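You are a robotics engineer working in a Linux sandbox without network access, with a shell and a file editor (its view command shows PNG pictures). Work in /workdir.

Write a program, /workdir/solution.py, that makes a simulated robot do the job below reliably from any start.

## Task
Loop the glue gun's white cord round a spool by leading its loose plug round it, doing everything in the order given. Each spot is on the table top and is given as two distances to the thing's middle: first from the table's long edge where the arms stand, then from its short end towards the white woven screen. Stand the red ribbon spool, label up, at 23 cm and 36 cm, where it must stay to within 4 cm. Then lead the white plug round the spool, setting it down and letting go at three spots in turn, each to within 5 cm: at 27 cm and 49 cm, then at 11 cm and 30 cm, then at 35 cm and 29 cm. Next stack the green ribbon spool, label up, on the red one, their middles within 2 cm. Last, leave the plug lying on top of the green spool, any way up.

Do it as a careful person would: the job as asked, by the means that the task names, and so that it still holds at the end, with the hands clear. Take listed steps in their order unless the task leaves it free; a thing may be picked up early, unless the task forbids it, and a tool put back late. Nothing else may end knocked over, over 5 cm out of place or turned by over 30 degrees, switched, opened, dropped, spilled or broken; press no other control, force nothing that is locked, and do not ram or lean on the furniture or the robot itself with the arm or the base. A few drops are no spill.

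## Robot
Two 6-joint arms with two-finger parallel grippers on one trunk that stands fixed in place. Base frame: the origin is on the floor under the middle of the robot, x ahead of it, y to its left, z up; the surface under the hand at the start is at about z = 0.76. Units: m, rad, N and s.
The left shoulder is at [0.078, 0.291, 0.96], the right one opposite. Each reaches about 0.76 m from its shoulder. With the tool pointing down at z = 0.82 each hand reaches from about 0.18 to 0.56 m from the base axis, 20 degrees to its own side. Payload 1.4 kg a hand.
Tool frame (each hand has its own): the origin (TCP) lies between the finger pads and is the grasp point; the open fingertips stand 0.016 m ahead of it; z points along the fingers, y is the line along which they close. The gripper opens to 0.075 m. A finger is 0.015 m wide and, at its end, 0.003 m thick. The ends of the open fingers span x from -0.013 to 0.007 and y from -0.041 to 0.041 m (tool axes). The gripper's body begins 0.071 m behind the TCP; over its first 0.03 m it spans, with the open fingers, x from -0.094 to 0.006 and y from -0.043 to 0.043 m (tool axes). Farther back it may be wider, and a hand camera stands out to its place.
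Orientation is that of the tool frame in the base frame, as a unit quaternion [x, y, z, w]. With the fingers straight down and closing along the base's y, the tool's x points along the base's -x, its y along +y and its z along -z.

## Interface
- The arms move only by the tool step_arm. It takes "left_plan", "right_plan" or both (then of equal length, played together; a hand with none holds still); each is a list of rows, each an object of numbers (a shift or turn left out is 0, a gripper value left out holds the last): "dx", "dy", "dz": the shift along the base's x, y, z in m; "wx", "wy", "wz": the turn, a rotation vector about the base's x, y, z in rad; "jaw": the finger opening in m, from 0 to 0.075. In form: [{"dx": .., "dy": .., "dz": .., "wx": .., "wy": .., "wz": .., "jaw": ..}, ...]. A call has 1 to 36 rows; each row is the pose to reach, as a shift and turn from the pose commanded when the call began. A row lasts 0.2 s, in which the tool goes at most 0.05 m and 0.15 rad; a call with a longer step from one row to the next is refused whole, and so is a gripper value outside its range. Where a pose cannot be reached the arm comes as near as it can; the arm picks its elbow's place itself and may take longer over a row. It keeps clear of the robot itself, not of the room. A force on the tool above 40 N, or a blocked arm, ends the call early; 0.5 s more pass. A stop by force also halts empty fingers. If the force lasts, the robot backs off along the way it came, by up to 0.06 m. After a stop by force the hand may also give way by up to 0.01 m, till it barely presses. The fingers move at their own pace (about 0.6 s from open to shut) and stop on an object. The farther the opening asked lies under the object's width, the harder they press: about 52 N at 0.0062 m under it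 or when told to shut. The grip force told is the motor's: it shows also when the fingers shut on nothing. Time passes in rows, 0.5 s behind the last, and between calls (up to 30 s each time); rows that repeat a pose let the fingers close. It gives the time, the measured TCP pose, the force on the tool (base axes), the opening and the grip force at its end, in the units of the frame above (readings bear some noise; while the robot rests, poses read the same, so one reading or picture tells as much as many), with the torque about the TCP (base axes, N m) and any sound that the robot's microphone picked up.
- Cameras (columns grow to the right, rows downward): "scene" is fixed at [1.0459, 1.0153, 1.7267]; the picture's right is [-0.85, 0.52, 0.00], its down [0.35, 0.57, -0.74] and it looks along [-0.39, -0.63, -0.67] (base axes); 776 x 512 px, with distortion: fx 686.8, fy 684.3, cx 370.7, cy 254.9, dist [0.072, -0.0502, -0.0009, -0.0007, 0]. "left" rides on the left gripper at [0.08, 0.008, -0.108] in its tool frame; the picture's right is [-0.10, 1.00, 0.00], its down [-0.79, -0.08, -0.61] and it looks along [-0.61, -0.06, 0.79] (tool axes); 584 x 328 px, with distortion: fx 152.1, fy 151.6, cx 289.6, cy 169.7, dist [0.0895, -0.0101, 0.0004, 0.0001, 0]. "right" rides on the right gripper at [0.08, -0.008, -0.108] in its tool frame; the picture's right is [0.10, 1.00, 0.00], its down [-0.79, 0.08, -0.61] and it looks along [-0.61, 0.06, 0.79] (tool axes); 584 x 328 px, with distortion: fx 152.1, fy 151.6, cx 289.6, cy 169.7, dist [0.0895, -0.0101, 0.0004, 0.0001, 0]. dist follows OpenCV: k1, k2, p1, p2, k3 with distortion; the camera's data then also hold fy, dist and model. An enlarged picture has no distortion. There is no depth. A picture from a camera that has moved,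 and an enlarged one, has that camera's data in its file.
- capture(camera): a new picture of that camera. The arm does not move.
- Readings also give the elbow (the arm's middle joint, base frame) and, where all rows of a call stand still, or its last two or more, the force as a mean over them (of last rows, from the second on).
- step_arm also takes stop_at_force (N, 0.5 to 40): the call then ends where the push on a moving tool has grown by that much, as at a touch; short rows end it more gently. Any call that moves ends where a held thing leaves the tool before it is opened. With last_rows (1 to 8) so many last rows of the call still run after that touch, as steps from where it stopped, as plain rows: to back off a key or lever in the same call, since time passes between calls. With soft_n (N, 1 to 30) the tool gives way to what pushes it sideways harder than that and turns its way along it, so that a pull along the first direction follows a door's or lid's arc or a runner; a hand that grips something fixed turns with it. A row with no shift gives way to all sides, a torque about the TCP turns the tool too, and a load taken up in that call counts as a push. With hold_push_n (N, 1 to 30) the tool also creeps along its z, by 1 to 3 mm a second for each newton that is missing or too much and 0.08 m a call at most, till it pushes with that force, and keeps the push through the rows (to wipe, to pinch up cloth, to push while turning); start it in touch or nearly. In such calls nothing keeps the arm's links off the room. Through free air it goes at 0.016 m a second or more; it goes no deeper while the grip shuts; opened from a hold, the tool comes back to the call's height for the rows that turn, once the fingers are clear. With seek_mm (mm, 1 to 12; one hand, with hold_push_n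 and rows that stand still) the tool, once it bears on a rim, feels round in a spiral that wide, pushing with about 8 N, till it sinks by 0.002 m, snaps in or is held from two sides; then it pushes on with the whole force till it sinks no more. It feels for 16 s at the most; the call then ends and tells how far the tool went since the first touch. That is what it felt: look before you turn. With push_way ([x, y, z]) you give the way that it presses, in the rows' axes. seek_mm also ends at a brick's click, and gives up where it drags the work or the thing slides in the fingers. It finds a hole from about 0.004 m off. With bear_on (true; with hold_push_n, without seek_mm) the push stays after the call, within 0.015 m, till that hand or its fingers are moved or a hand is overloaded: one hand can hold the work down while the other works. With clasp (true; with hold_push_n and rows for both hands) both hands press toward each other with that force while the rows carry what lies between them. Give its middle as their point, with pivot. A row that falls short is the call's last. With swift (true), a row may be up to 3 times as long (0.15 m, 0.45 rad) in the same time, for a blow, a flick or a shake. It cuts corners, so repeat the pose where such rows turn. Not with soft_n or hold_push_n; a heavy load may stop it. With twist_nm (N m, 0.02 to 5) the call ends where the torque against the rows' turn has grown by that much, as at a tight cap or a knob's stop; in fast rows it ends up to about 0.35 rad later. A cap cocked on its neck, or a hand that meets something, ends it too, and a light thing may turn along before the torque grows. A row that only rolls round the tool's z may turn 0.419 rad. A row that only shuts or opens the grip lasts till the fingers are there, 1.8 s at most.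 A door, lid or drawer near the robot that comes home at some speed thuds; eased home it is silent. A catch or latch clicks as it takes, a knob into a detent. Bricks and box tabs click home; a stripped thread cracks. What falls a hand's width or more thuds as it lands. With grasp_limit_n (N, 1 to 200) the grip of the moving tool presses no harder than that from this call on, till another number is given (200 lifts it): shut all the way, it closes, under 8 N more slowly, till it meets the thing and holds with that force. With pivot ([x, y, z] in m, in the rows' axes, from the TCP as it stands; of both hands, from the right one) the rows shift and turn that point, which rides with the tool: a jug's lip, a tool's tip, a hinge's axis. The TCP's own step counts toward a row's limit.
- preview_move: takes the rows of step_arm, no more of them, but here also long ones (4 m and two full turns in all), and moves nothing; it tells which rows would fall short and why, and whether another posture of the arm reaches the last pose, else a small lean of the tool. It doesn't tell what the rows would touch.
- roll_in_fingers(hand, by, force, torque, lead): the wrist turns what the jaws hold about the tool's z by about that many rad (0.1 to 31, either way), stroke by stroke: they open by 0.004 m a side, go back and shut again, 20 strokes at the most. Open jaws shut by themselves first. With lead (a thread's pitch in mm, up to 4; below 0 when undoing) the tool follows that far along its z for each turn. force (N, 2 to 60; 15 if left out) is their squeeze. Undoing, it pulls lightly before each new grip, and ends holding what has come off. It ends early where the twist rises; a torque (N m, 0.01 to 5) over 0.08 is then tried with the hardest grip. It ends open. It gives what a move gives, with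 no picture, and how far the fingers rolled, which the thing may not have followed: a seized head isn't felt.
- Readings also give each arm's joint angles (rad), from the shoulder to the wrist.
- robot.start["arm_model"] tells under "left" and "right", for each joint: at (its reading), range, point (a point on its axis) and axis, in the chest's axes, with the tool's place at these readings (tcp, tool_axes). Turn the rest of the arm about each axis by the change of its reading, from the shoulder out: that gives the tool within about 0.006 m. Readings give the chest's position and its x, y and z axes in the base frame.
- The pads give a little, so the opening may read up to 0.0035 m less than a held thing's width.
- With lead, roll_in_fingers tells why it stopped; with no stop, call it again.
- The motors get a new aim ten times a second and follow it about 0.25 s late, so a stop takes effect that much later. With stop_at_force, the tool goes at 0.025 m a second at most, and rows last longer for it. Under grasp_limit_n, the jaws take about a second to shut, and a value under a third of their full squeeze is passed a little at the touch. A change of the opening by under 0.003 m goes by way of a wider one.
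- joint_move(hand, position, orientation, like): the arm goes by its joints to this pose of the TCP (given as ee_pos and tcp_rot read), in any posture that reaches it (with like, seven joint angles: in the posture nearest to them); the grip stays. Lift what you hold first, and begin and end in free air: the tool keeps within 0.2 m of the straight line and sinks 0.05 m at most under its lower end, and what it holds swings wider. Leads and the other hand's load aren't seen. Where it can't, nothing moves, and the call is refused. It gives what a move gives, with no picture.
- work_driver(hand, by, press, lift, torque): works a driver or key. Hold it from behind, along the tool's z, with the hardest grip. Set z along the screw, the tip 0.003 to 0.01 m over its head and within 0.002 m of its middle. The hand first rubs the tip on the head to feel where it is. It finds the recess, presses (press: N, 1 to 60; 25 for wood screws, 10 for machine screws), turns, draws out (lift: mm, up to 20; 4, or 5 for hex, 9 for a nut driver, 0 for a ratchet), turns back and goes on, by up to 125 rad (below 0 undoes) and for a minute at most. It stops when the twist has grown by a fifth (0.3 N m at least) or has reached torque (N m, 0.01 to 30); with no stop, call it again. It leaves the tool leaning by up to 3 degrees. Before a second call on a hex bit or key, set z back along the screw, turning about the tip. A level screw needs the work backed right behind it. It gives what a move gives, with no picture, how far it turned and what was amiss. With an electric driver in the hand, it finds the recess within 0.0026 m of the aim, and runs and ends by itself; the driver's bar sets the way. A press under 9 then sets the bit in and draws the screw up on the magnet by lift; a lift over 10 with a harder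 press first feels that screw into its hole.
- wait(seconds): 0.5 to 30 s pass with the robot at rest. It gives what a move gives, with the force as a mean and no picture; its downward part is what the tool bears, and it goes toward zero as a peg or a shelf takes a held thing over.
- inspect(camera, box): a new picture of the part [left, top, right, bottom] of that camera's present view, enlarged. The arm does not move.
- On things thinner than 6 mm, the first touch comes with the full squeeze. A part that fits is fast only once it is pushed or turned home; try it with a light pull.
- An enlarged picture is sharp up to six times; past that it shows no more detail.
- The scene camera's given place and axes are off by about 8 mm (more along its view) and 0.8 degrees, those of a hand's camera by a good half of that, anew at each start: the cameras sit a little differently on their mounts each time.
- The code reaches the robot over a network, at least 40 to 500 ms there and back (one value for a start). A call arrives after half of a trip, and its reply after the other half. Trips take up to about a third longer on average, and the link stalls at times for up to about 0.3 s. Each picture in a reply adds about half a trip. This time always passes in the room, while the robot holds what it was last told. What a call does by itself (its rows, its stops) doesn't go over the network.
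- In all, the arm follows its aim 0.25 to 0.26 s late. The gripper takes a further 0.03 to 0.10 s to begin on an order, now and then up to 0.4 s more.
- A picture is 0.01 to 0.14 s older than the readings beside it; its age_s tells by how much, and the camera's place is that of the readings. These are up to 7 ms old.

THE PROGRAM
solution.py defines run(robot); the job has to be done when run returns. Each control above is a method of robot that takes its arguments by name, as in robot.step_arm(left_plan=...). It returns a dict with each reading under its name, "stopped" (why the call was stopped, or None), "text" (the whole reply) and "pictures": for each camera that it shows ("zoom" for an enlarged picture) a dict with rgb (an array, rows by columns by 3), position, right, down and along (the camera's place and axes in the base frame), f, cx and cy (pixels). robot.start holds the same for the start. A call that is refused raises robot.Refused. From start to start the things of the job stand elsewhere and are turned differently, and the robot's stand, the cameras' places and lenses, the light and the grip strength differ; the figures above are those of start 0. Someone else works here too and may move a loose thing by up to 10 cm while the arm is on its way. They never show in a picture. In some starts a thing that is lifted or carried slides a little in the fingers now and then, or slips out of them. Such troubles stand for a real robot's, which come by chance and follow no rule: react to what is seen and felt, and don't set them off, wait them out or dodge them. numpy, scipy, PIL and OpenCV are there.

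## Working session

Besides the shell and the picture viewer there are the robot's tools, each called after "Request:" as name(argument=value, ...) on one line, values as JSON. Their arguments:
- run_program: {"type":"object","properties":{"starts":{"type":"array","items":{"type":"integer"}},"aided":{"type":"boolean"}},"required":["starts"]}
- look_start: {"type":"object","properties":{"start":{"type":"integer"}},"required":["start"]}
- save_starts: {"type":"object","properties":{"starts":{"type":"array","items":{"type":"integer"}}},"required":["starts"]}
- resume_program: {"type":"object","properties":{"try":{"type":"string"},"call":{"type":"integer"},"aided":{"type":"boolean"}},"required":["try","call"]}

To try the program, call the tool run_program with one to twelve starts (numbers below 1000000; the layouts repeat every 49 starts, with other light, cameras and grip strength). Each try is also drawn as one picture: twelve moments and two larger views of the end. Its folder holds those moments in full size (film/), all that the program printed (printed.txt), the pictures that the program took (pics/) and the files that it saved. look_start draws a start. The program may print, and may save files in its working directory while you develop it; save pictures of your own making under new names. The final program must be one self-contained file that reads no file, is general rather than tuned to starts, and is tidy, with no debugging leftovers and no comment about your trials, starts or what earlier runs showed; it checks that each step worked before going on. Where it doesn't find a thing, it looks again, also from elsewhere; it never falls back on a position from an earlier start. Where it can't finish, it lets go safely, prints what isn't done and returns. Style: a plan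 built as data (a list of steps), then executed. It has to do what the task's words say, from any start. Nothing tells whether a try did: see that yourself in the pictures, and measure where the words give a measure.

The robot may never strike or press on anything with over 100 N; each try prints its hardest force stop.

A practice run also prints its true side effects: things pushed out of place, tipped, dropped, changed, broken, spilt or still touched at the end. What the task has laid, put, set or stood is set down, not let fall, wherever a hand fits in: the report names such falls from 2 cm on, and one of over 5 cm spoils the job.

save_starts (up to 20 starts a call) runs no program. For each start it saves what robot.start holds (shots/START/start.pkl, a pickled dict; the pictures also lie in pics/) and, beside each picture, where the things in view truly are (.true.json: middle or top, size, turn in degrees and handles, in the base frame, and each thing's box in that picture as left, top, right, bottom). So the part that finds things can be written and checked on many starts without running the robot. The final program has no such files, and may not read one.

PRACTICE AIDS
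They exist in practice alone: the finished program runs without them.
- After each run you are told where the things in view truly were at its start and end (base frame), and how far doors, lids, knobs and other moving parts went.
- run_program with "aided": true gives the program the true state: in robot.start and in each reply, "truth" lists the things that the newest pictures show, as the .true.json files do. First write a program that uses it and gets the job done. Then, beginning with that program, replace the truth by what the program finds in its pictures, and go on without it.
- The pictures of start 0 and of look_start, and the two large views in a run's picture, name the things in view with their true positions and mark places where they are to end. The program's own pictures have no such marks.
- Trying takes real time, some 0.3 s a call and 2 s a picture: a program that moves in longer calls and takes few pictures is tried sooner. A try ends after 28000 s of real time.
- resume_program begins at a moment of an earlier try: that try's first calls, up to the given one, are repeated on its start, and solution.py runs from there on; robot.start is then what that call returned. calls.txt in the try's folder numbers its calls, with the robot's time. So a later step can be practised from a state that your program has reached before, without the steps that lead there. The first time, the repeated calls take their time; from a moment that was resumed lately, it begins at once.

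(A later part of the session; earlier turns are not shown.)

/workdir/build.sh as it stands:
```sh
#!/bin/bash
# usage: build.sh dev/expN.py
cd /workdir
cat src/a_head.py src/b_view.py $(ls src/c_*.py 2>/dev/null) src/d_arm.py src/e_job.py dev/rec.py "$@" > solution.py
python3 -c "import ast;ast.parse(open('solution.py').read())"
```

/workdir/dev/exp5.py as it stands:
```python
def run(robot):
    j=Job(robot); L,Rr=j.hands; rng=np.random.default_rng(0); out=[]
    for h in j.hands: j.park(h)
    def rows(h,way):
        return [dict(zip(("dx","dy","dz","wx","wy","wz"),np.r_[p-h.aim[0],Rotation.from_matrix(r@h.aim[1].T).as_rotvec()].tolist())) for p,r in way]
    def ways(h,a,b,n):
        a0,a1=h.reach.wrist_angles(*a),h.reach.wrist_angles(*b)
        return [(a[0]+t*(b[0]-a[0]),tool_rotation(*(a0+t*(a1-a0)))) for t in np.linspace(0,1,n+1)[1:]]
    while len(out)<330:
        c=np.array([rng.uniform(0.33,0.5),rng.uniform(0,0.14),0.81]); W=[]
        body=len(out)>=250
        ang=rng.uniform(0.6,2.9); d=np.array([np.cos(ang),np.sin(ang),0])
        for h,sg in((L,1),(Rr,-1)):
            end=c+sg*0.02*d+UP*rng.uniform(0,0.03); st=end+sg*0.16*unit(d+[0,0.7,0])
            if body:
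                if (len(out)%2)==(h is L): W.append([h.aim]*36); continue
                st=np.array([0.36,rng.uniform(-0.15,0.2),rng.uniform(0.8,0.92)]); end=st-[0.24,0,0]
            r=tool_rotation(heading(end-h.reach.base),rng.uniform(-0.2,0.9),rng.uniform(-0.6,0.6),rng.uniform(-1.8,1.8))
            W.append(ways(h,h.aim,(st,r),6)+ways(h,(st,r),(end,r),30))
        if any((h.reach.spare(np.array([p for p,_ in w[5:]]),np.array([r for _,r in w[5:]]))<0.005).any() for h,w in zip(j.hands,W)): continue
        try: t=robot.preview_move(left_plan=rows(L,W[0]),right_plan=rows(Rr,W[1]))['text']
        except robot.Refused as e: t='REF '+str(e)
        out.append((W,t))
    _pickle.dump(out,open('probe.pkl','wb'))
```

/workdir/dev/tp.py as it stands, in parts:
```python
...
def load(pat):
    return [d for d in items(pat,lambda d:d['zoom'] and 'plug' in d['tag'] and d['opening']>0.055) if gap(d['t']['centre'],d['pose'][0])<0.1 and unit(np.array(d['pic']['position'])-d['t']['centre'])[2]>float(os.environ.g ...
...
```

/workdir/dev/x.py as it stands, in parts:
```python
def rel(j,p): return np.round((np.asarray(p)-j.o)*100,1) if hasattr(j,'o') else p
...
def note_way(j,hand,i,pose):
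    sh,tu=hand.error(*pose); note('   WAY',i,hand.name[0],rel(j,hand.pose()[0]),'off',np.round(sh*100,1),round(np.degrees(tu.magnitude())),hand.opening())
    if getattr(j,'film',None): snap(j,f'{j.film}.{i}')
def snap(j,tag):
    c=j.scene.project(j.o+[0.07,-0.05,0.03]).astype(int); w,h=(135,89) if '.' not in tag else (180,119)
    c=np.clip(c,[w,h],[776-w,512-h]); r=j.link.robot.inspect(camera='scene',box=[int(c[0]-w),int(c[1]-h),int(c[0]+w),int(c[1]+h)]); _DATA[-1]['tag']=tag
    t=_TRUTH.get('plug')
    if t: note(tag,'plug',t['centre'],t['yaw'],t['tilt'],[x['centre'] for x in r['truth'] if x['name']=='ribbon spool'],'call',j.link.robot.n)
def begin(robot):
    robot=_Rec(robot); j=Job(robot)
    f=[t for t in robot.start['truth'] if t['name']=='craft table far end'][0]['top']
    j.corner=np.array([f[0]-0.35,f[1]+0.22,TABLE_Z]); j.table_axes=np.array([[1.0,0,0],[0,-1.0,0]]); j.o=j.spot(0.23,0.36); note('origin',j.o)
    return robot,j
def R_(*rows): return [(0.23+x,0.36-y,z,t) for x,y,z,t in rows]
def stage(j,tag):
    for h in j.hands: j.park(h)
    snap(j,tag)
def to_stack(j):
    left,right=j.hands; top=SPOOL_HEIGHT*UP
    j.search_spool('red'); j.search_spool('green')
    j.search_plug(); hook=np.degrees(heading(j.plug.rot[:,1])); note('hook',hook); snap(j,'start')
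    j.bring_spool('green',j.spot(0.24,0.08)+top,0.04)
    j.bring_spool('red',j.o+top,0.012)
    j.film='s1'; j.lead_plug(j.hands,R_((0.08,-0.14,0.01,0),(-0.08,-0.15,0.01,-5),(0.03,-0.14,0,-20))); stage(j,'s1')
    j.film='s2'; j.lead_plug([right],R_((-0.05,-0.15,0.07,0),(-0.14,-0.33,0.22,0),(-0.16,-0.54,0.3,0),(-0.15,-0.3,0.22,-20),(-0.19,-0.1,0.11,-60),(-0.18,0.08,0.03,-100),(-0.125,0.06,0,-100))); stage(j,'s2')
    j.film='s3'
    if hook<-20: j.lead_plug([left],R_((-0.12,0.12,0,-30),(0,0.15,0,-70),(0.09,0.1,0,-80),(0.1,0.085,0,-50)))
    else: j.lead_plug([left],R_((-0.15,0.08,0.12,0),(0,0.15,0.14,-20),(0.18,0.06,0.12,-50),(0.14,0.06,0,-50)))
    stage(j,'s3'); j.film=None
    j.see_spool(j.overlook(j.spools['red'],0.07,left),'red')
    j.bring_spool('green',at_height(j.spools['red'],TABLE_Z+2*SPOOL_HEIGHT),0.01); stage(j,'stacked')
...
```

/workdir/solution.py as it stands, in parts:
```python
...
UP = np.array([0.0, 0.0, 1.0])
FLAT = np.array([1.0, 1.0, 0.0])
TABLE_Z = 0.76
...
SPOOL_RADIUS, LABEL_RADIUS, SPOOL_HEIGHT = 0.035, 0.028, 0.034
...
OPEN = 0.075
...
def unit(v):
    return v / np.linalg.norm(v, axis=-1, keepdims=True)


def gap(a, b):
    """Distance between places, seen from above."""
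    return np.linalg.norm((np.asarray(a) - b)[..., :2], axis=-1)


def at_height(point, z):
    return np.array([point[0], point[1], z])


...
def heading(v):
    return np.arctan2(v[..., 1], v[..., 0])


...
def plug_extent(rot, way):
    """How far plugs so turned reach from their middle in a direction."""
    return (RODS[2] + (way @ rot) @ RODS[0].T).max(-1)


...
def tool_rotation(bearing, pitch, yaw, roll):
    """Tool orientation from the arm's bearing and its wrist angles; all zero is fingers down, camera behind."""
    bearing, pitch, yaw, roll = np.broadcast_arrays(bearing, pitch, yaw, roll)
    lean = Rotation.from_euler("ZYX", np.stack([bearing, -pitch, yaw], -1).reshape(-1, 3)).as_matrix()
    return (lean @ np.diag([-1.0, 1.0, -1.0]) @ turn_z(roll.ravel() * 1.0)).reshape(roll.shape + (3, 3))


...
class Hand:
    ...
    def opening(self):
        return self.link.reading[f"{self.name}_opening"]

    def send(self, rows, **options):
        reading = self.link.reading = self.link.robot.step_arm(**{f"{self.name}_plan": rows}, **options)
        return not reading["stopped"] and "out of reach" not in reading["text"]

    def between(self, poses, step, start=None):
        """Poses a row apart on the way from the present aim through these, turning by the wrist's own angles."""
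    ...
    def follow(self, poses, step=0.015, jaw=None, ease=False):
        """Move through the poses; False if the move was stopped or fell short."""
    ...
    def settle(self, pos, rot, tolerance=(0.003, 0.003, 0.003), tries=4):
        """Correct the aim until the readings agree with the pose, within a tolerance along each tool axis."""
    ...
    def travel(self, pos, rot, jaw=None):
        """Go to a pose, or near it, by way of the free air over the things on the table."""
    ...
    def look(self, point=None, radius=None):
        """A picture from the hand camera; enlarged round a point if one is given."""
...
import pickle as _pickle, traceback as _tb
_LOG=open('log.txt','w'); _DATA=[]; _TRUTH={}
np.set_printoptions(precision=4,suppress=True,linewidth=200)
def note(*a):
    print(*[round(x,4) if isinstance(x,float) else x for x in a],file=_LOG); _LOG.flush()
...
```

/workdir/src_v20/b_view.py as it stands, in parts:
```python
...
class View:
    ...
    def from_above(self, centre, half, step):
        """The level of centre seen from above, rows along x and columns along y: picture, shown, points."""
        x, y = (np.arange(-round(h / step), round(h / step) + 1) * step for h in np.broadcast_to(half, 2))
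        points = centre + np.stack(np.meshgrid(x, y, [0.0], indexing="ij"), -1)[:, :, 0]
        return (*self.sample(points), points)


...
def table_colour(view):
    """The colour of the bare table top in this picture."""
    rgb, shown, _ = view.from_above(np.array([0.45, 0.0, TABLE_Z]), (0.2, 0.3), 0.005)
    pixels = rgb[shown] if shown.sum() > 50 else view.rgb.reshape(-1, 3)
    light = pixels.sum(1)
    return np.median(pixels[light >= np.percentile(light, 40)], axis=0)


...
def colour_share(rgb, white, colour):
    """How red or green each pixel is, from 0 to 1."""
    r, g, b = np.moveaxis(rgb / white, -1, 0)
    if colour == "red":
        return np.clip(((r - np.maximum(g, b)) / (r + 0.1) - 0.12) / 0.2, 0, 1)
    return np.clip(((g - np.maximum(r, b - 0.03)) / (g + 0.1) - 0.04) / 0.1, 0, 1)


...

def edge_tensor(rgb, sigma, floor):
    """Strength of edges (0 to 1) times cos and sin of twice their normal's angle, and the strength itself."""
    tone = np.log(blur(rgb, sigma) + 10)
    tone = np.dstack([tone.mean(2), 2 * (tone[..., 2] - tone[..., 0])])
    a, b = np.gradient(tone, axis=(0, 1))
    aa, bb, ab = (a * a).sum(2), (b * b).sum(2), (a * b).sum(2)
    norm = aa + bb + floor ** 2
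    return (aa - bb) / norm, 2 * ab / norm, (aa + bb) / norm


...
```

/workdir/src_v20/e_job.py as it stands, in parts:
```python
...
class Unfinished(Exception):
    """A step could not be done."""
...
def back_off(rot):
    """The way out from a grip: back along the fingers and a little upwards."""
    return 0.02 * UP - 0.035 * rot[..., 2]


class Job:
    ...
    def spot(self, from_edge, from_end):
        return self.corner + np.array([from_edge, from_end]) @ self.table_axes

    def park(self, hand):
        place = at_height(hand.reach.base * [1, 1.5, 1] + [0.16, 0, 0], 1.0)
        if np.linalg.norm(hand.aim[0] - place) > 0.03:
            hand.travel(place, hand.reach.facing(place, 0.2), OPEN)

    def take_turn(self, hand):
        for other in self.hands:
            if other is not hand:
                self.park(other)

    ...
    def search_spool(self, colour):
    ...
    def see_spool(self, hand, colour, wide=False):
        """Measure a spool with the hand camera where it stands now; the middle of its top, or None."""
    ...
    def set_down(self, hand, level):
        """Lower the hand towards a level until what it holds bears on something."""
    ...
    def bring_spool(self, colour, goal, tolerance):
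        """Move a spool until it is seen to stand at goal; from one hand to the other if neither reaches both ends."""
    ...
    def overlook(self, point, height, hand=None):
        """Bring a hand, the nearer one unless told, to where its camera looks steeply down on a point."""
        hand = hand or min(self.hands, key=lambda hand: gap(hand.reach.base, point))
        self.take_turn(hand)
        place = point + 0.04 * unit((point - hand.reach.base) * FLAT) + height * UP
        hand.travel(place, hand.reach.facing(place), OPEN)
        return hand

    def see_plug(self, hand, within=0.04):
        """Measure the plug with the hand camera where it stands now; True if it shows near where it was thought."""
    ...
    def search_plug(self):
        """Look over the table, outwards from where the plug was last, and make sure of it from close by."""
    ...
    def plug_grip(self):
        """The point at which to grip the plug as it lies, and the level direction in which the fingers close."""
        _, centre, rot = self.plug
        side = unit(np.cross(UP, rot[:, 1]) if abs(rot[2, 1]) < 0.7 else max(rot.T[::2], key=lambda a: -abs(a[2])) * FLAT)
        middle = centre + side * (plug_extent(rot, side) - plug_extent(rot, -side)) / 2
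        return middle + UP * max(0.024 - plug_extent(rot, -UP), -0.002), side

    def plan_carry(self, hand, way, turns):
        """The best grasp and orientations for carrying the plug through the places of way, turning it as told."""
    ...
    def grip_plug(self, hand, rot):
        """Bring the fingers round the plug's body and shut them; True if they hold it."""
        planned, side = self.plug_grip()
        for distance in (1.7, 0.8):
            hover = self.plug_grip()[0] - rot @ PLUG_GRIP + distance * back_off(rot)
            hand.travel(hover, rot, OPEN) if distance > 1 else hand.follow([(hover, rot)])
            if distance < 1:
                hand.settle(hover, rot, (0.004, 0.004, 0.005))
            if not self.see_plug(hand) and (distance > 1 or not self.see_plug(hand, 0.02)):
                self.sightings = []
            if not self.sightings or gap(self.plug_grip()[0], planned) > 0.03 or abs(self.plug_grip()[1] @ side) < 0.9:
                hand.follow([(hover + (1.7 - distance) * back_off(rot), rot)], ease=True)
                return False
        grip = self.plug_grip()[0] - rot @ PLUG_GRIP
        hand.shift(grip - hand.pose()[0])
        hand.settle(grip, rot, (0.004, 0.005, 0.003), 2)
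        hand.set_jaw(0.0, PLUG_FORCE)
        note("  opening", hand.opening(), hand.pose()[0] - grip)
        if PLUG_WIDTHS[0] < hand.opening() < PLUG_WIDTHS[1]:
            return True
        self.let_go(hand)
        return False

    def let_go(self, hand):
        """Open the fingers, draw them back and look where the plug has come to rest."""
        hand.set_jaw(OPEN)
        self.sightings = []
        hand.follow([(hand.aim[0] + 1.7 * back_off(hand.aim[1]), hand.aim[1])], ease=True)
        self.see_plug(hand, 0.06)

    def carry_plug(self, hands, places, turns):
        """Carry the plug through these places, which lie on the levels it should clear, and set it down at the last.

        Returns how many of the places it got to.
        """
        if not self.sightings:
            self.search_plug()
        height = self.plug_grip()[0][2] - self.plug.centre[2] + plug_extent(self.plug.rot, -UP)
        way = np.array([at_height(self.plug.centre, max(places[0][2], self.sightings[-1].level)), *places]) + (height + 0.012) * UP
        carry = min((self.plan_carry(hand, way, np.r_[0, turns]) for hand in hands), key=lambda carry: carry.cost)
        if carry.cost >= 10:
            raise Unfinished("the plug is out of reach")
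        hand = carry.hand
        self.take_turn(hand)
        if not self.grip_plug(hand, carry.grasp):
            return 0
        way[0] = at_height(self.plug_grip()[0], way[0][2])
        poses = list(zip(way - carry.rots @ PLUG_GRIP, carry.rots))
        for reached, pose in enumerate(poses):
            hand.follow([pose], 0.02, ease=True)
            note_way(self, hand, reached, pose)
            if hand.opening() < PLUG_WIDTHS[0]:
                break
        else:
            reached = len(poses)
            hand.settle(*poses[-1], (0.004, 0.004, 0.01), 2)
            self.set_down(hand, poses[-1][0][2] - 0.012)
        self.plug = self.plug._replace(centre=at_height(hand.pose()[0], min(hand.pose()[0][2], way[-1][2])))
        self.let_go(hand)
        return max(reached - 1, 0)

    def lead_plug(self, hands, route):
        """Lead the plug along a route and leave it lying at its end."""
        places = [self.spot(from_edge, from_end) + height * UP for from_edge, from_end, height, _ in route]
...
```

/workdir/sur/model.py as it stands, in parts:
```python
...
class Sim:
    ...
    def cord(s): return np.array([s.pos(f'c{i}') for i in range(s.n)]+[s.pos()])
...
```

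```bash
cd /workdir && grep -n -i "hold\|steady\|pin\b\|weld\|flip" sur/*.py dev/exp*.py | cut -c1-170 | head -30; wc -l sur/*.py | tail -20; cat sur/model.py
```

```text
sur/fit.py:19:    s.grab(); s.hold(1)
sur/fit.py:21:    to(s,0.347,0.095,0.008,-39,o); s.release(); obs(s,0.297,0.039,-25,o,51); s.hold(0); red(s,0.478,0.039,o)
sur/model.py:5:P0=dict(EI=1.9e-3,w=0.03,mp=0.03,ms=0.016,mu=0.35,muc=0.7,mus=0.5,damp=0.15,seg=0.036,pin=0.0095,length=1.12)
sur/model.py:35:        <geom type="box" size="0.0015 0.0015 0.0095" pos="{p['pin']} 0 -0.0205" mass="{p['mp']*0.05}"/><geom type="box" size="0.0015 0.0015 0.0095" pos="-
sur/model.py:42:        {x}{sp('red',red)}{sp('green',green)}<body name="hand" mocap="true"/><body name="hold" mocap="true"/><body name="finger" mocap="true" pos="0 0 1">
sur/model.py:43:        <equality><weld body1="hand" body2="plug" active="false" solref="0.01 1" solimp="0.999 0.9999 0.001" relpose="0 0 0 1 0 0 0" torquescale="1"/>{"".
sur/model.py:54:    def hold(s,on): s.d.mocap_pos[1]=s.pos('red'); s.d.mocap_quat[1]=s.d.body('red').xquat; s.d.eq_active[s.n+1]=on; s.run(0.04 if on else 1.5)
sur/pol.py:22:    s.hold(1); r=lead(s,o['p2']+[S2],o['t2']); L+=['|',err(s,S2),f'r{r:.0f}']; nudge(S2); s.hold(0); L.append(f'red{s.maxred*100:.1f}'); s.snap(f'h{h}')
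sur/pol.py:23:    s.hold(1); r=lead(s,o['p3']+[S3],o['t3']); L+=['|',err(s,S3),f'r{r:.0f}']; nudge(S3); s.hold(0); L+=[f'red{s.maxred*100:.1f}',f'w{s.winding():.0f}']; s.
dev/exp2.py:4:    def to(p,R=None,n=None,hold=0,tag=''):
dev/exp2.py:9:        rows=[dict(zip(('dx','dy','dz','wx','wy','wz'),map(float,np.r_[d,w]*i/n))) for i in list(range(1,n+1))+[n]*hold]
dev/exp3.py:29:        j.take_turn(left); p,r=j.steadying_pose(left,0.2); left.travel(p+0.06*UP,r,OPEN); j.see_spool(left,'red')
   17 sur/cmp.py
   26 sur/fit.py
   33 sur/fit2.py
   47 sur/fit3.py
   11 sur/grid.py
   92 sur/model.py
   36 sur/p2.py
   21 sur/p3.py
   21 sur/p4.py
    7 sur/p5.py
   33 sur/p6.py
   27 sur/p7.py
   15 sur/p8.py
   22 sur/p9.py
   32 sur/pol.py
   10 sur/q1.py
    4 sur/t.py
  454 total
"""Own rough model of cord, plug and spools. Frame: red spool's goal is the origin, table top z=0."""
import numpy as np, mujoco, cv2
from scipy.spatial.transform import Rotation as R
from scipy.interpolate import CubicSpline
P0=dict(EI=1.9e-3,w=0.03,mp=0.03,ms=0.016,mu=0.35,muc=0.7,mus=0.5,damp=0.15,seg=0.036,pin=0.0095,length=1.12)
def rest_curve(px,py,yaw,deep):
    c=np.radians(yaw+90); d=np.array([np.cos(c),np.sin(c),0]); P=np.array([px,py,0.03])
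    e=P+0.03*d; k=e+0.04*d-[0,0,0.004]
    h=abs((np.degrees(c)+180)%360-180)
    ys=k[1]+0.02*d[1]-0.01
    pts=[e,e+0.02*d,k]
    if h>100:
        s=np.sign(d[1]) or 1
        pts+=[[k[0]+0.012,k[1]+s*0.025*min(1,(180-h)/40),0.008]]
        pts+=[[0.5*(k[0]+0.293)+0.02,k[1]+s*0.035*min(1,(180-h)/40),0.004]]
    elif k[0]<0.2: pts+=[[0.5*(k[0]+0.293),0.5*(k[1]+ys)+0.01*d[1],0.008]]
    ye=min(ys-0.04,-0.17)
    if k[0]<0.27: pts+=[[0.293,ys,0.031]]
    pts+=[[0.39,min(0.5*(ys+ye),-0.135),0.018],[0.475,ye,0.004],[0.515,ye+0.01,-0.06],[0.52,ye+0.06,-0.75*deep],[0.52,-0.02,-deep],[0.515,0.105,-0.62*deep],[0.497,0.165,-0.03],[0.46,0.15,0.01],[0.43,0.11,0.016]]
    pts=np.array(pts,float); t=np.r_[0,np.cumsum(np.linalg.norm(np.diff(pts,axis=0),axis=1))]
    q=CubicSpline(t,pts)(np.linspace(0,t[-1],600)); return P,q
class Sim:
    def __init__(s,px,py,yaw,red=(0,0),green=(-0.1,-0.2),**kw):
        p=s.p={**P0,**kw}
        for dp in np.arange(0.1,0.4,0.005):
            P,q=rest_curve(px,py,yaw,dp)
            if np.linalg.norm(np.diff(q,axis=0),axis=1).sum()>p['length']: break
        L=np.r_[0,np.cumsum(np.linalg.norm(np.diff(q,axis=0),axis=1))]; s.L=L[-1]
        n=int(round(L[-1]/p['seg'])); q=np.stack([np.interp(np.linspace(0,L[-1],n+1),L,q[:,i]) for i in range(3)],1)[::-1]; l=L[-1]/n
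        f=lambda v:' '.join('%.6f'%x for x in v); k=p['EI']/l
        x=''
        for i in range(n):
            x+=f'<body name="c{i}" pos="{f(q[i]-(q[i-1] if i else 0))}"><joint type="ball" stiffness="{k}" damping="{k*p["damp"]}" armature="2e-6"/><geom type="capsule" size="0.0025" fromto="0 0 0 {f(q[i+1]-q[i])}" mass="{p["w"]*l}" priority="2" friction="{p["muc"]}" contype="2" conaffinity="1"/>'
        x+=f'''<body name="plug" pos="{f(P-q[n-1])}" euler="0 0 {yaw}"><geom type="box" size="0.014 0.016 0.010" mass="{p['mp']*0.9}"/>
        <geom type="box" size="0.0015 0.0015 0.0095" pos="{p['pin']} 0 -0.0205" mass="{p['mp']*0.05}"/><geom type="box" size="0.0015 0.0015 0.0095" pos="-{p['pin']} 0 -0.0205" mass="{p['mp']*0.05}"/>
        <geom type="capsule" size="0.004" fromto="0 0.017 0 0 0.028 0" mass="0.0005" contype="2" conaffinity="1"/></body>'''+'</body>'*n
        sp=lambda nm,c:f'''<body name="{nm}" pos="{c[0]} {c[1]} 0.017"><freejoint/><geom type="cylinder" size="0.031 0.015" mass="{p['ms']*0.8}"/><geom type="cylinder" priority="1" friction="{p['mus']}" size="0.035 0.001" pos="0 0 0.016" mass="{p['ms']*0.1}"/><geom type="cylinder" priority="1" friction="{p['mus']}" size="0.035 0.001" pos="0 0 -0.016" mass="{p['ms']*0.1}"/></body>'''
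        xml=f'''<mujoco><option timestep="0.004" integrator="implicitfast" cone="elliptic" impratio="10"><flag multiccd="enable"/></option><default><geom friction="{p['mu']} 0.005 0.0001" solref="0.01 1" solimp="0.95 0.99 0.001"/></default><worldbody>
        <geom type="box" size="0.35 0.8 0.015" pos="0.12 -0.44 -0.015"/><geom type="box" size="0.0125 0.18 0.013" pos="0.293 -0.22 0.013"/>
        <geom type="capsule" size="0.002" fromto="0.345 -0.085 0.002 0.375 -0.06 0.05"/><geom type="capsule" size="0.002" fromto="0.395 -0.098 0.002 0.375 -0.06 0.05"/><geom type="capsule" size="0.002" fromto="0.395 -0.098 0.002 0.345 -0.085 0.002"/>
        <geom type="capsule" size="0.012" fromto="0.365 -0.1 0.045 0.395 0.0 0.13"/><geom type="capsule" size="0.013" fromto="0.39 0 0.1 0.42 0.075 0.02"/>
        {x}{sp('red',red)}{sp('green',green)}<body name="hand" mocap="true"/><body name="hold" mocap="true"/><body name="finger" mocap="true" pos="0 0 1"><geom type="capsule" size="0.006" fromto="0 0 -0.01 0 0 0.1" contype="0" conaffinity="2" priority="3" friction="0.8"/></body></worldbody>
        <equality><weld body1="hand" body2="plug" active="false" solref="0.01 1" solimp="0.999 0.9999 0.001" relpose="0 0 0 1 0 0 0" torquescale="1"/>{"".join(f'<weld name="w{i}" body1="hand" body2="c{i}" active="false" solref="0.01 1" solimp="0.999 0.9999 0.001" relpose="0 0 0 1 0 0 0" torquescale="1"/>' for i in range(n))}<weld name="hold" body1="hold" body2="red" active="false" relpose="0 0 0 1 0 0 0" solref="0.01 1" torquescale="0.1"/></equality></mujoco>'''
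        s.m=mujoco.MjModel.from_xml_string(xml); s.d=mujoco.MjData(s.m); s.n=n; s.frames=[]; s.maxred=0; s.red0=np.array(red); s.run(1.5)
    def run(s,t):
        for _ in range(max(1,int(t/0.04))): mujoco.mj_step(s.m,s.d,10)
        s.maxred=max(s.maxred,np.linalg.norm(s.pos('red')[:2]-s.red0))
    def pos(s,n='plug'): return s.d.body(n).xpos.copy()
    def rot(s,n='plug'): return s.d.body(n).xmat.reshape(3,3).copy()
    def state(s):
        r=s.rot(); return s.pos(),np.degrees(np.arctan2(-r[0,1],r[1,1])),np.degrees(np.arccos(np.clip(r[2,2],-1,1)))
    def cord(s): return np.array([s.pos(f'c{i}') for i in range(s.n)]+[s.pos()])
    def grab(s): s.d.mocap_pos[0]=s.pos(); s.d.mocap_quat[0]=s.d.body('plug').xquat; s.d.eq_active[0]=1
    def hold(s,on): s.d.mocap_pos[1]=s.pos('red'); s.d.mocap_quat[1]=s.d.body('red').xquat; s.d.eq_active[s.n+1]=on; s.run(0.04 if on else 1.5)
    def move(s,pos,turn=0,rotvec=None,v=0.1):
        p0=s.d.mocap_pos[0].copy(); r0=R.from_quat(s.d.mocap_quat[0],scalar_first=True); rv=np.radians([0,0,turn]) if rotvec is None else np.array(rotvec)
        n=int(max(np.linalg.norm(pos-p0)/v,np.linalg.norm(rv)/0.7)/0.04)+1
        for a in np.linspace(0,1,n+1)[1:]:
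            s.d.mocap_pos[0]=p0+a*(pos-p0); s.d.mocap_quat[0]=(R.from_rotvec(a*rv)*r0).as_quat(scalar_first=True); s.run(0.04)
    def grabcord(s,x):
        c=s.cord(); i=int(np.argmin(abs(c[:-1,0]-x)+(c[:-1,2]<-0.002))); s.d.mocap_pos[0]=c[i]; s.d.mocap_quat[0]=s.d.body(f'c{i}').xquat; s.d.eq_active[1+i]=1; return (s.n-i)*s.L/s.n+0.03
    def drop(s): s.run(0.5); s.d.eq_active[:s.n+1]=0; s.run(2.0)
    def sweep(s,pts,v=0.1):
        s.d.mocap_pos[2]=[*pts[0],0]
        for a,b in zip(pts,pts[1:]):
            a,b=np.array(a),np.array(b)
            for t in np.linspace(0,1,int(np.linalg.norm(b-a)/v/0.008)+2): s.d.mocap_pos[2][:2]=a+t*(b-a); mujoco.mj_step(s.m,s.d,2)
        s.run(0.2)
    def unsweep(s):
        for z in np.linspace(0,0.12,15): s.d.mocap_pos[2][2]=z; s.run(0.04)
        s.d.mocap_pos[2]=[0,0,1]; s.run(0.5)
    def height(s):
        pts=np.array([[x*0.014,y*0.016,z*0.01] for x in(-1,1) for y in(-1,1) for z in(-1,1)]+[[x*0.011,y*0.0015,-0.03] for x in(-1,1) for y in(-1,1)]+[[0,0.03,0]])
        return -(pts@s.rot().T)[:,2].min()
    def release(s,level=0.0):
        s.move(np.r_[s.d.mocap_pos[0][:2],level+s.height()+0.0003]); s.run(1.0); s.d.eq_active[0]=0; s.run(2.5)
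    def put(s,n,pos):
        a=s.m.jnt_qposadr[s.m.body(n).jntadr[0]]; s.d.qpos[a:a+7]=[*pos,1,0,0,0]; s.run(1.0)
    def winding(s):
        c=s.cord()[:,:2]-s.pos('red')[:2]; c=c[np.linalg.norm(c,axis=1)>0.036]; a=np.unwrap(np.arctan2(c[:,1],c[:,0])); return np.degrees(a[-1]-a[0])
    def snap(s,tag=''):
        im=np.full((200,230,3),255,np.uint8); T=lambda p:(int(80+p[0]*280),int(75-p[1]*280))
        cv2.rectangle(im,T((-0.23,0.36)),T((0.47,-0.4)),(200,200,200),1); cv2.rectangle(im,T((0.28,-0.04)),T((0.305,-0.4)),(150,150,150),1); cv2.line(im,T((0.37,-0.09)),T((0.42,0.1)),(150,150,150),3)
        for g in((0.04,-0.13),(-0.12,0.06),(0.12,0.07),): cv2.circle(im,T(g),14,(225,225,225),1)
        cv2.circle(im,T((0,0)),1,(0,0,0),-1); cv2.circle(im,T(s.pos('red')),10,(0,0,220),1); cv2.circle(im,T(s.pos('green')),10,(0,160,0),1)
        c=s.cord()
        for a,b in zip(c,c[1:]):
            z=(a[2]+b[2])/2; cv2.line(im,T(a),T(b),(180,180,180) if z<-0.003 else (0,0,0) if z<0.006 else (255,80,0) if z<0.034 else (200,0,255),2)
        r=s.rot(); P=s.pos(); cv2.circle(im,T(P),4,(0,120,255),-1); cv2.line(im,T(P),T(P-0.04*r[:,2]),(0,0,0),1)
        cv2.putText(im,f'{tag} t{s.state()[2]:.0f} z{P[2]*1000:.0f}',(2,12),0,0.42,(0,0,0),1); s.frames.append(im)
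def save(rows,out='/workdir/dev/a.png',scale=1.0):
    n=max(map(len,rows)); im=np.vstack([np.hstack(r+[r[0]*0]*(n-len(r))) for r in rows]); cv2.imwrite(out,cv2.resize(im,None,fx=scale,fy=scale,interpolation=cv2.INTER_AREA))
```

```bash
cd /workdir && python3 - <<'EOF'
p='src/b_view.py'; s=open(p).read()
s=s.replace('''def edge_tensor(''','''def colour_middle(view, colour, white, centre, half):
    """The middle of all that has this colour within half of centre, seen on its level; None if there is little."""
    rgb, shown, points = view.from_above(centre, half, 0.002)
    coloured = shown & (colour_share(rgb, white, colour) > 0.5)
    return points[coloured].mean(0) if coloured.sum() > 200 else None


def edge_tensor(''')
open(p,'w').write(s)

p='src/e_job.py'; s=open(p).read()
old=s[s.index("    def let_go(self, hand):"):]
new='''    def let_go(self, hand):
        """Open the fingers slowly, so that the plug settles between them, and draw them back."""
        hand.send([{"jaw": opening} for opening in np.repeat(np.arange(hand.opening() + 0.004, OPEN, 0.004), 2).tolist() + [OPEN] * 2][-36:])
        self.sightings = []
        hand.follow([(hand.aim[0] + 1.7 * back_off(hand.aim[1]), hand.aim[1])], ease=True)

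    def watch_spool(self, hand, colour):
        """Post a hand beside the work place; returns a function that tells how far the spool has moved since."""
        top, side = self.spools[colour], np.sign(hand.reach.base[1]) * np.eye(3)[1]
        hand.travel(at_height(top + 0.27 * side, 0.95), tool_rotation(heading(-side), 0.0, 0.0, 0.0), OPEN)
        white = table_colour(hand.look())

        def place():
            return colour_middle(hand.look(top, 0.1), colour, white, top, 0.11)

        def moved():
            now = place()
            note("   drift", np.round((now - first) * 100, 1) if now is not None and first is not None else None)
            return np.inf if now is None or first is None else gap(now, first)

        first = place()
        return moved

    def carry_plug(self, hands, places, turns, allowed=None):
        """Carry the plug through these places, which lie on the levels it should clear, and set it down at the last.

        Returns how many of the places it got to. With allowed, the other hand's camera watches the red spool:
        if the cord drags it farther than that, the plug is brought back and None is returned.
        """
        height = self.plug_grip()[0][2] - self.plug.centre[2] + plug_extent(self.plug.rot, -UP)
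        way = np.array([at_height(self.plug.centre, max(places[0][2], self.sightings[-1].level)), *places]) + (height + 0.012) * UP
        carry = min((self.plan_carry(hand, way, np.r_[0, turns]) for hand in hands), key=lambda carry: carry.cost)
        if carry.cost >= 10:
            raise Unfinished("the plug is out of reach")
        hand = carry.hand
        self.take_turn(hand)
        moved = allowed and self.watch_spool(self.hands[hand is self.hands[0]], "red")
        if not self.grip_plug(hand, carry.grasp):
            return 0
        way[0] = at_height(self.plug_grip()[0], way[0][2])
        poses, reached = list(zip(way - carry.rots @ PLUG_GRIP, carry.rots)), 0
        for i, pose in enumerate(poses):
            steps = zip(*hand.reach.between(*map(np.array, zip(hand.aim, pose)), 0.03)) if moved and i else [pose]
            dragged = any(hand.follow([step], 0.02, ease=True) is None or moved and moved() > allowed for step in steps)
            note_way(self, hand, i, pose)
            if dragged:
                pose, reached = poses[0], None
                hand.follow(poses[:i][::-1], 0.02, ease=True)
            if dragged or hand.opening() < PLUG_WIDTHS[0]:
                break
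            reached = i
        if hand.opening() >= PLUG_WIDTHS[0]:
            hand.settle(*pose, (0.004, 0.004, 0.01), 2)
            self.set_down(hand, pose[0][2] - 0.012)
        self.plug = self.plug._replace(centre=at_height(hand.pose()[0], min(hand.pose()[0][2], way[-1][2])))
        note_held(self, hand)
        self.let_go(hand)
        if moved:
            moved()
        if not self.see_plug(self.overlook(self.plug.centre, 0.09, hand), 0.06):
            self.search_plug()
        return reached

    def lead_plug(self, hands, route, allowed=None):
        """Lead the plug along a route and leave it lying at its end; False if that would drag the red spool."""
        places = [self.spot(from_edge, from_end) + height * UP for from_edge, from_end, height, _ in route]
        turns, goal = np.radians([row[3] for row in route]), places[-1]
        for _ in range(8):
            if not self.sightings:
                self.search_plug()
            done = self.carry_plug(hands, places, turns, allowed)
            if done is None:
                return False
            if done < len(places):
                places, turns = places[done:], turns[done:] - np.r_[0, turns][done]
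            elif gap(self.plug.centre, goal) < 0.03:
                return True
            else:
                miss = (goal - self.plug.centre) * FLAT
                places, turns = [goal + 0.03 * unit(miss), goal + 0.012 * unit(miss)], np.zeros(2)
        raise Unfinished("the plug would not stay at its spot")


SPOOL_GRIP, SPOOL_FORCE = 0.011, 20
PLUG_GRIP, PLUG_FORCE, PLUG_WIDTHS = np.array([-0.003, 0.0, 0.0]), 30, (0.018, 0.06)
RELAY_SPOT = (0.17, 0.36)
'''
s=s.replace(old,new)
s=s.replace('''        self.let_go(hand)
        return False
''','''        self.let_go(hand)
        return False
''')
open(p,'w').write(s)

p='dev/x.py'; s=open(p).read()
s=s[:s.index("def to_stack(j):")]
s=s.replace("def snap(j,tag):","""def note_held(j,hand):
    note('   HELD',rel(j,hand.pose()[0]),round(hand.opening(),3))
    if getattr(j,'film',None): snap(j,f'{j.film}.h')
def snap(j,tag):""")
s=s.replace("note(tag,'plug',t['centre'],t['yaw'],t['tilt'],[x['centre'] for x in r['truth'] if x['name']=='ribbon spool'],'call',j.link.robot.n)","note(tag,'plug',rel(j,t['centre']),(t['yaw']+270)%360-180,t['tilt'],*[rel(j,x['centre']) for x in r['truth'] if x['name']=='ribbon spool'],'call',j.link.robot.n)")
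s+='''def cord(j): return np.degrees(heading(j.plug.rot[:,1]))
def to_stack(j):
    left,right=j.hands; top=SPOOL_HEIGHT*UP
    j.search_spool('red'); j.search_spool('green')
    j.bring_spool('green',j.spot(0.24,0.08)+top,0.04)
    j.bring_spool('red',j.o+top,0.012)
    j.search_plug(); note('hook',cord(j)); snap(j,'start')
    j.lead_plug(j.hands,R_((0.08,-0.14,0.01,0),(-0.03,-0.15,0.01,-5),(0.03,-0.14,0,-15))); stage(j,'s1')
    j.natural=cord(j); note('natural',j.natural)
    j.film='s2'
    low=j.natural<25 and j.lead_plug([right],R_((-0.06,-0.14,0,-10),(-0.14,-0.07,0,-30),(-0.16,0.02,0,-50),(-0.13,0.065,0,-50)),0.015)
    if not low: j.lead_plug(j.hands,R_((-0.10,-0.09,0.16,-10),(-0.17,0.08,0.14,-25),(-0.125,0.06,0,-25)))
    note('low2',low); stage(j,'s2'); j.film='s3'
    low=low and j.lead_plug([left],R_((-0.11,0.12,0,-25),(0,0.15,0,-60),(0.09,0.12,0,-80),(0.12,0.08,0,-70)),0.018)
    if not low: j.lead_plug([left],R_((-0.12,0.08,0.18,0),(0,0.15,0.16,-10),(0.14,0.09,0.1,-20),(0.12,0.08,0,-20)))
    note('low3',low); j.low=low; stage(j,'s3'); j.film=None
    j.see_spool(j.overlook(j.spools['red'],0.07,left),'red')
    j.bring_spool('green',at_height(j.spools['red'],TABLE_Z+2*SPOOL_HEIGHT),0.01); stage(j,'stacked')
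def on_top(j,tag,over,turn,hands=None):
    g=at_height(j.spools['green'],TABLE_Z+2*SPOOL_HEIGHT); j.film=tag
    for _ in range(4):
        if not j.sightings: j.search_plug()
        if j.carry_plug(hands or j.hands,[g+[*over,0.01],g],np.radians([turn,turn]))==2: break
    stage(j,tag); j.link.robot.wait(seconds=2); snap(j,tag+'w')
    t=_TRUTH['plug']; return t['centre'][2]>0.825
def run(robot):
    robot,j=begin(robot)
    try:
        to_stack(j)
        turn=(j.natural-20-cord(j)+180)%360-180; note('turn',turn)
        ok=on_top(j,'end',(-0.05,-0.03),turn)
        for k in range(2):
            if ok: break
            j.see_spool(j.overlook(j.spools['green'],0.07,j.hands[0]),'green')
            ok=on_top(j,f'end{k}',(-0.03,-0.02),0)
        note('RESULT',ok)
    except Unfinished as e: note('UNFINISHED',e)
    except Exception: note('CRASH',_tb.format_exc())
    finally: _pickle.dump(_DATA,open('data.pkl','wb'))
'''
open(p,'w').write(s)
EOF
./build.sh dev/x.py && python3 - <<'EOF'
import pickle,numpy as np,time
src=open('/workdir/solution.py').read().replace("open('log.txt','w')","open('/tmp/log.txt','w')"); exec(src)
class R:
    start=pickle.load(open('/workdir/shots/10/start.pkl','rb')); Refused=Exception
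    def step_arm(s,**k):
        rows=k.get('left_plan') or k.get('right_plan'); a=np.array([[r.get(c,0) for c in 'dx dy dz wx wy wz'.split()] for r in [{}]+rows])
        r=Rotation.from_rotvec(a[:,3:]); print(len(rows),np.linalg.norm(np.diff(a[:,:3],axis=0),axis=1).max().round(3),(r[1:]*r[:-1].inv()).magnitude().max().round(3))
        return dict(s.start,stopped=None,text='')
j=Job(R()); h=j.hands[0]
t=time.time(); h.travel(np.array([0.4,0.4,0.95]),tool_rotation(1.5,0,0,0),OPEN); h.travel(np.array([0.25,0.1,0.8]),tool_rotation(-1.5,0.3,0,0),OPEN); j.park(h); print(time.time()-t)
EOF
```

```text
13 0.034 0.137
2 0.0 0.0
24 0.015 0.137
6 0.022 0.0
21 0.037 0.133
2 0.0 0.0
0.08612203598022461
```

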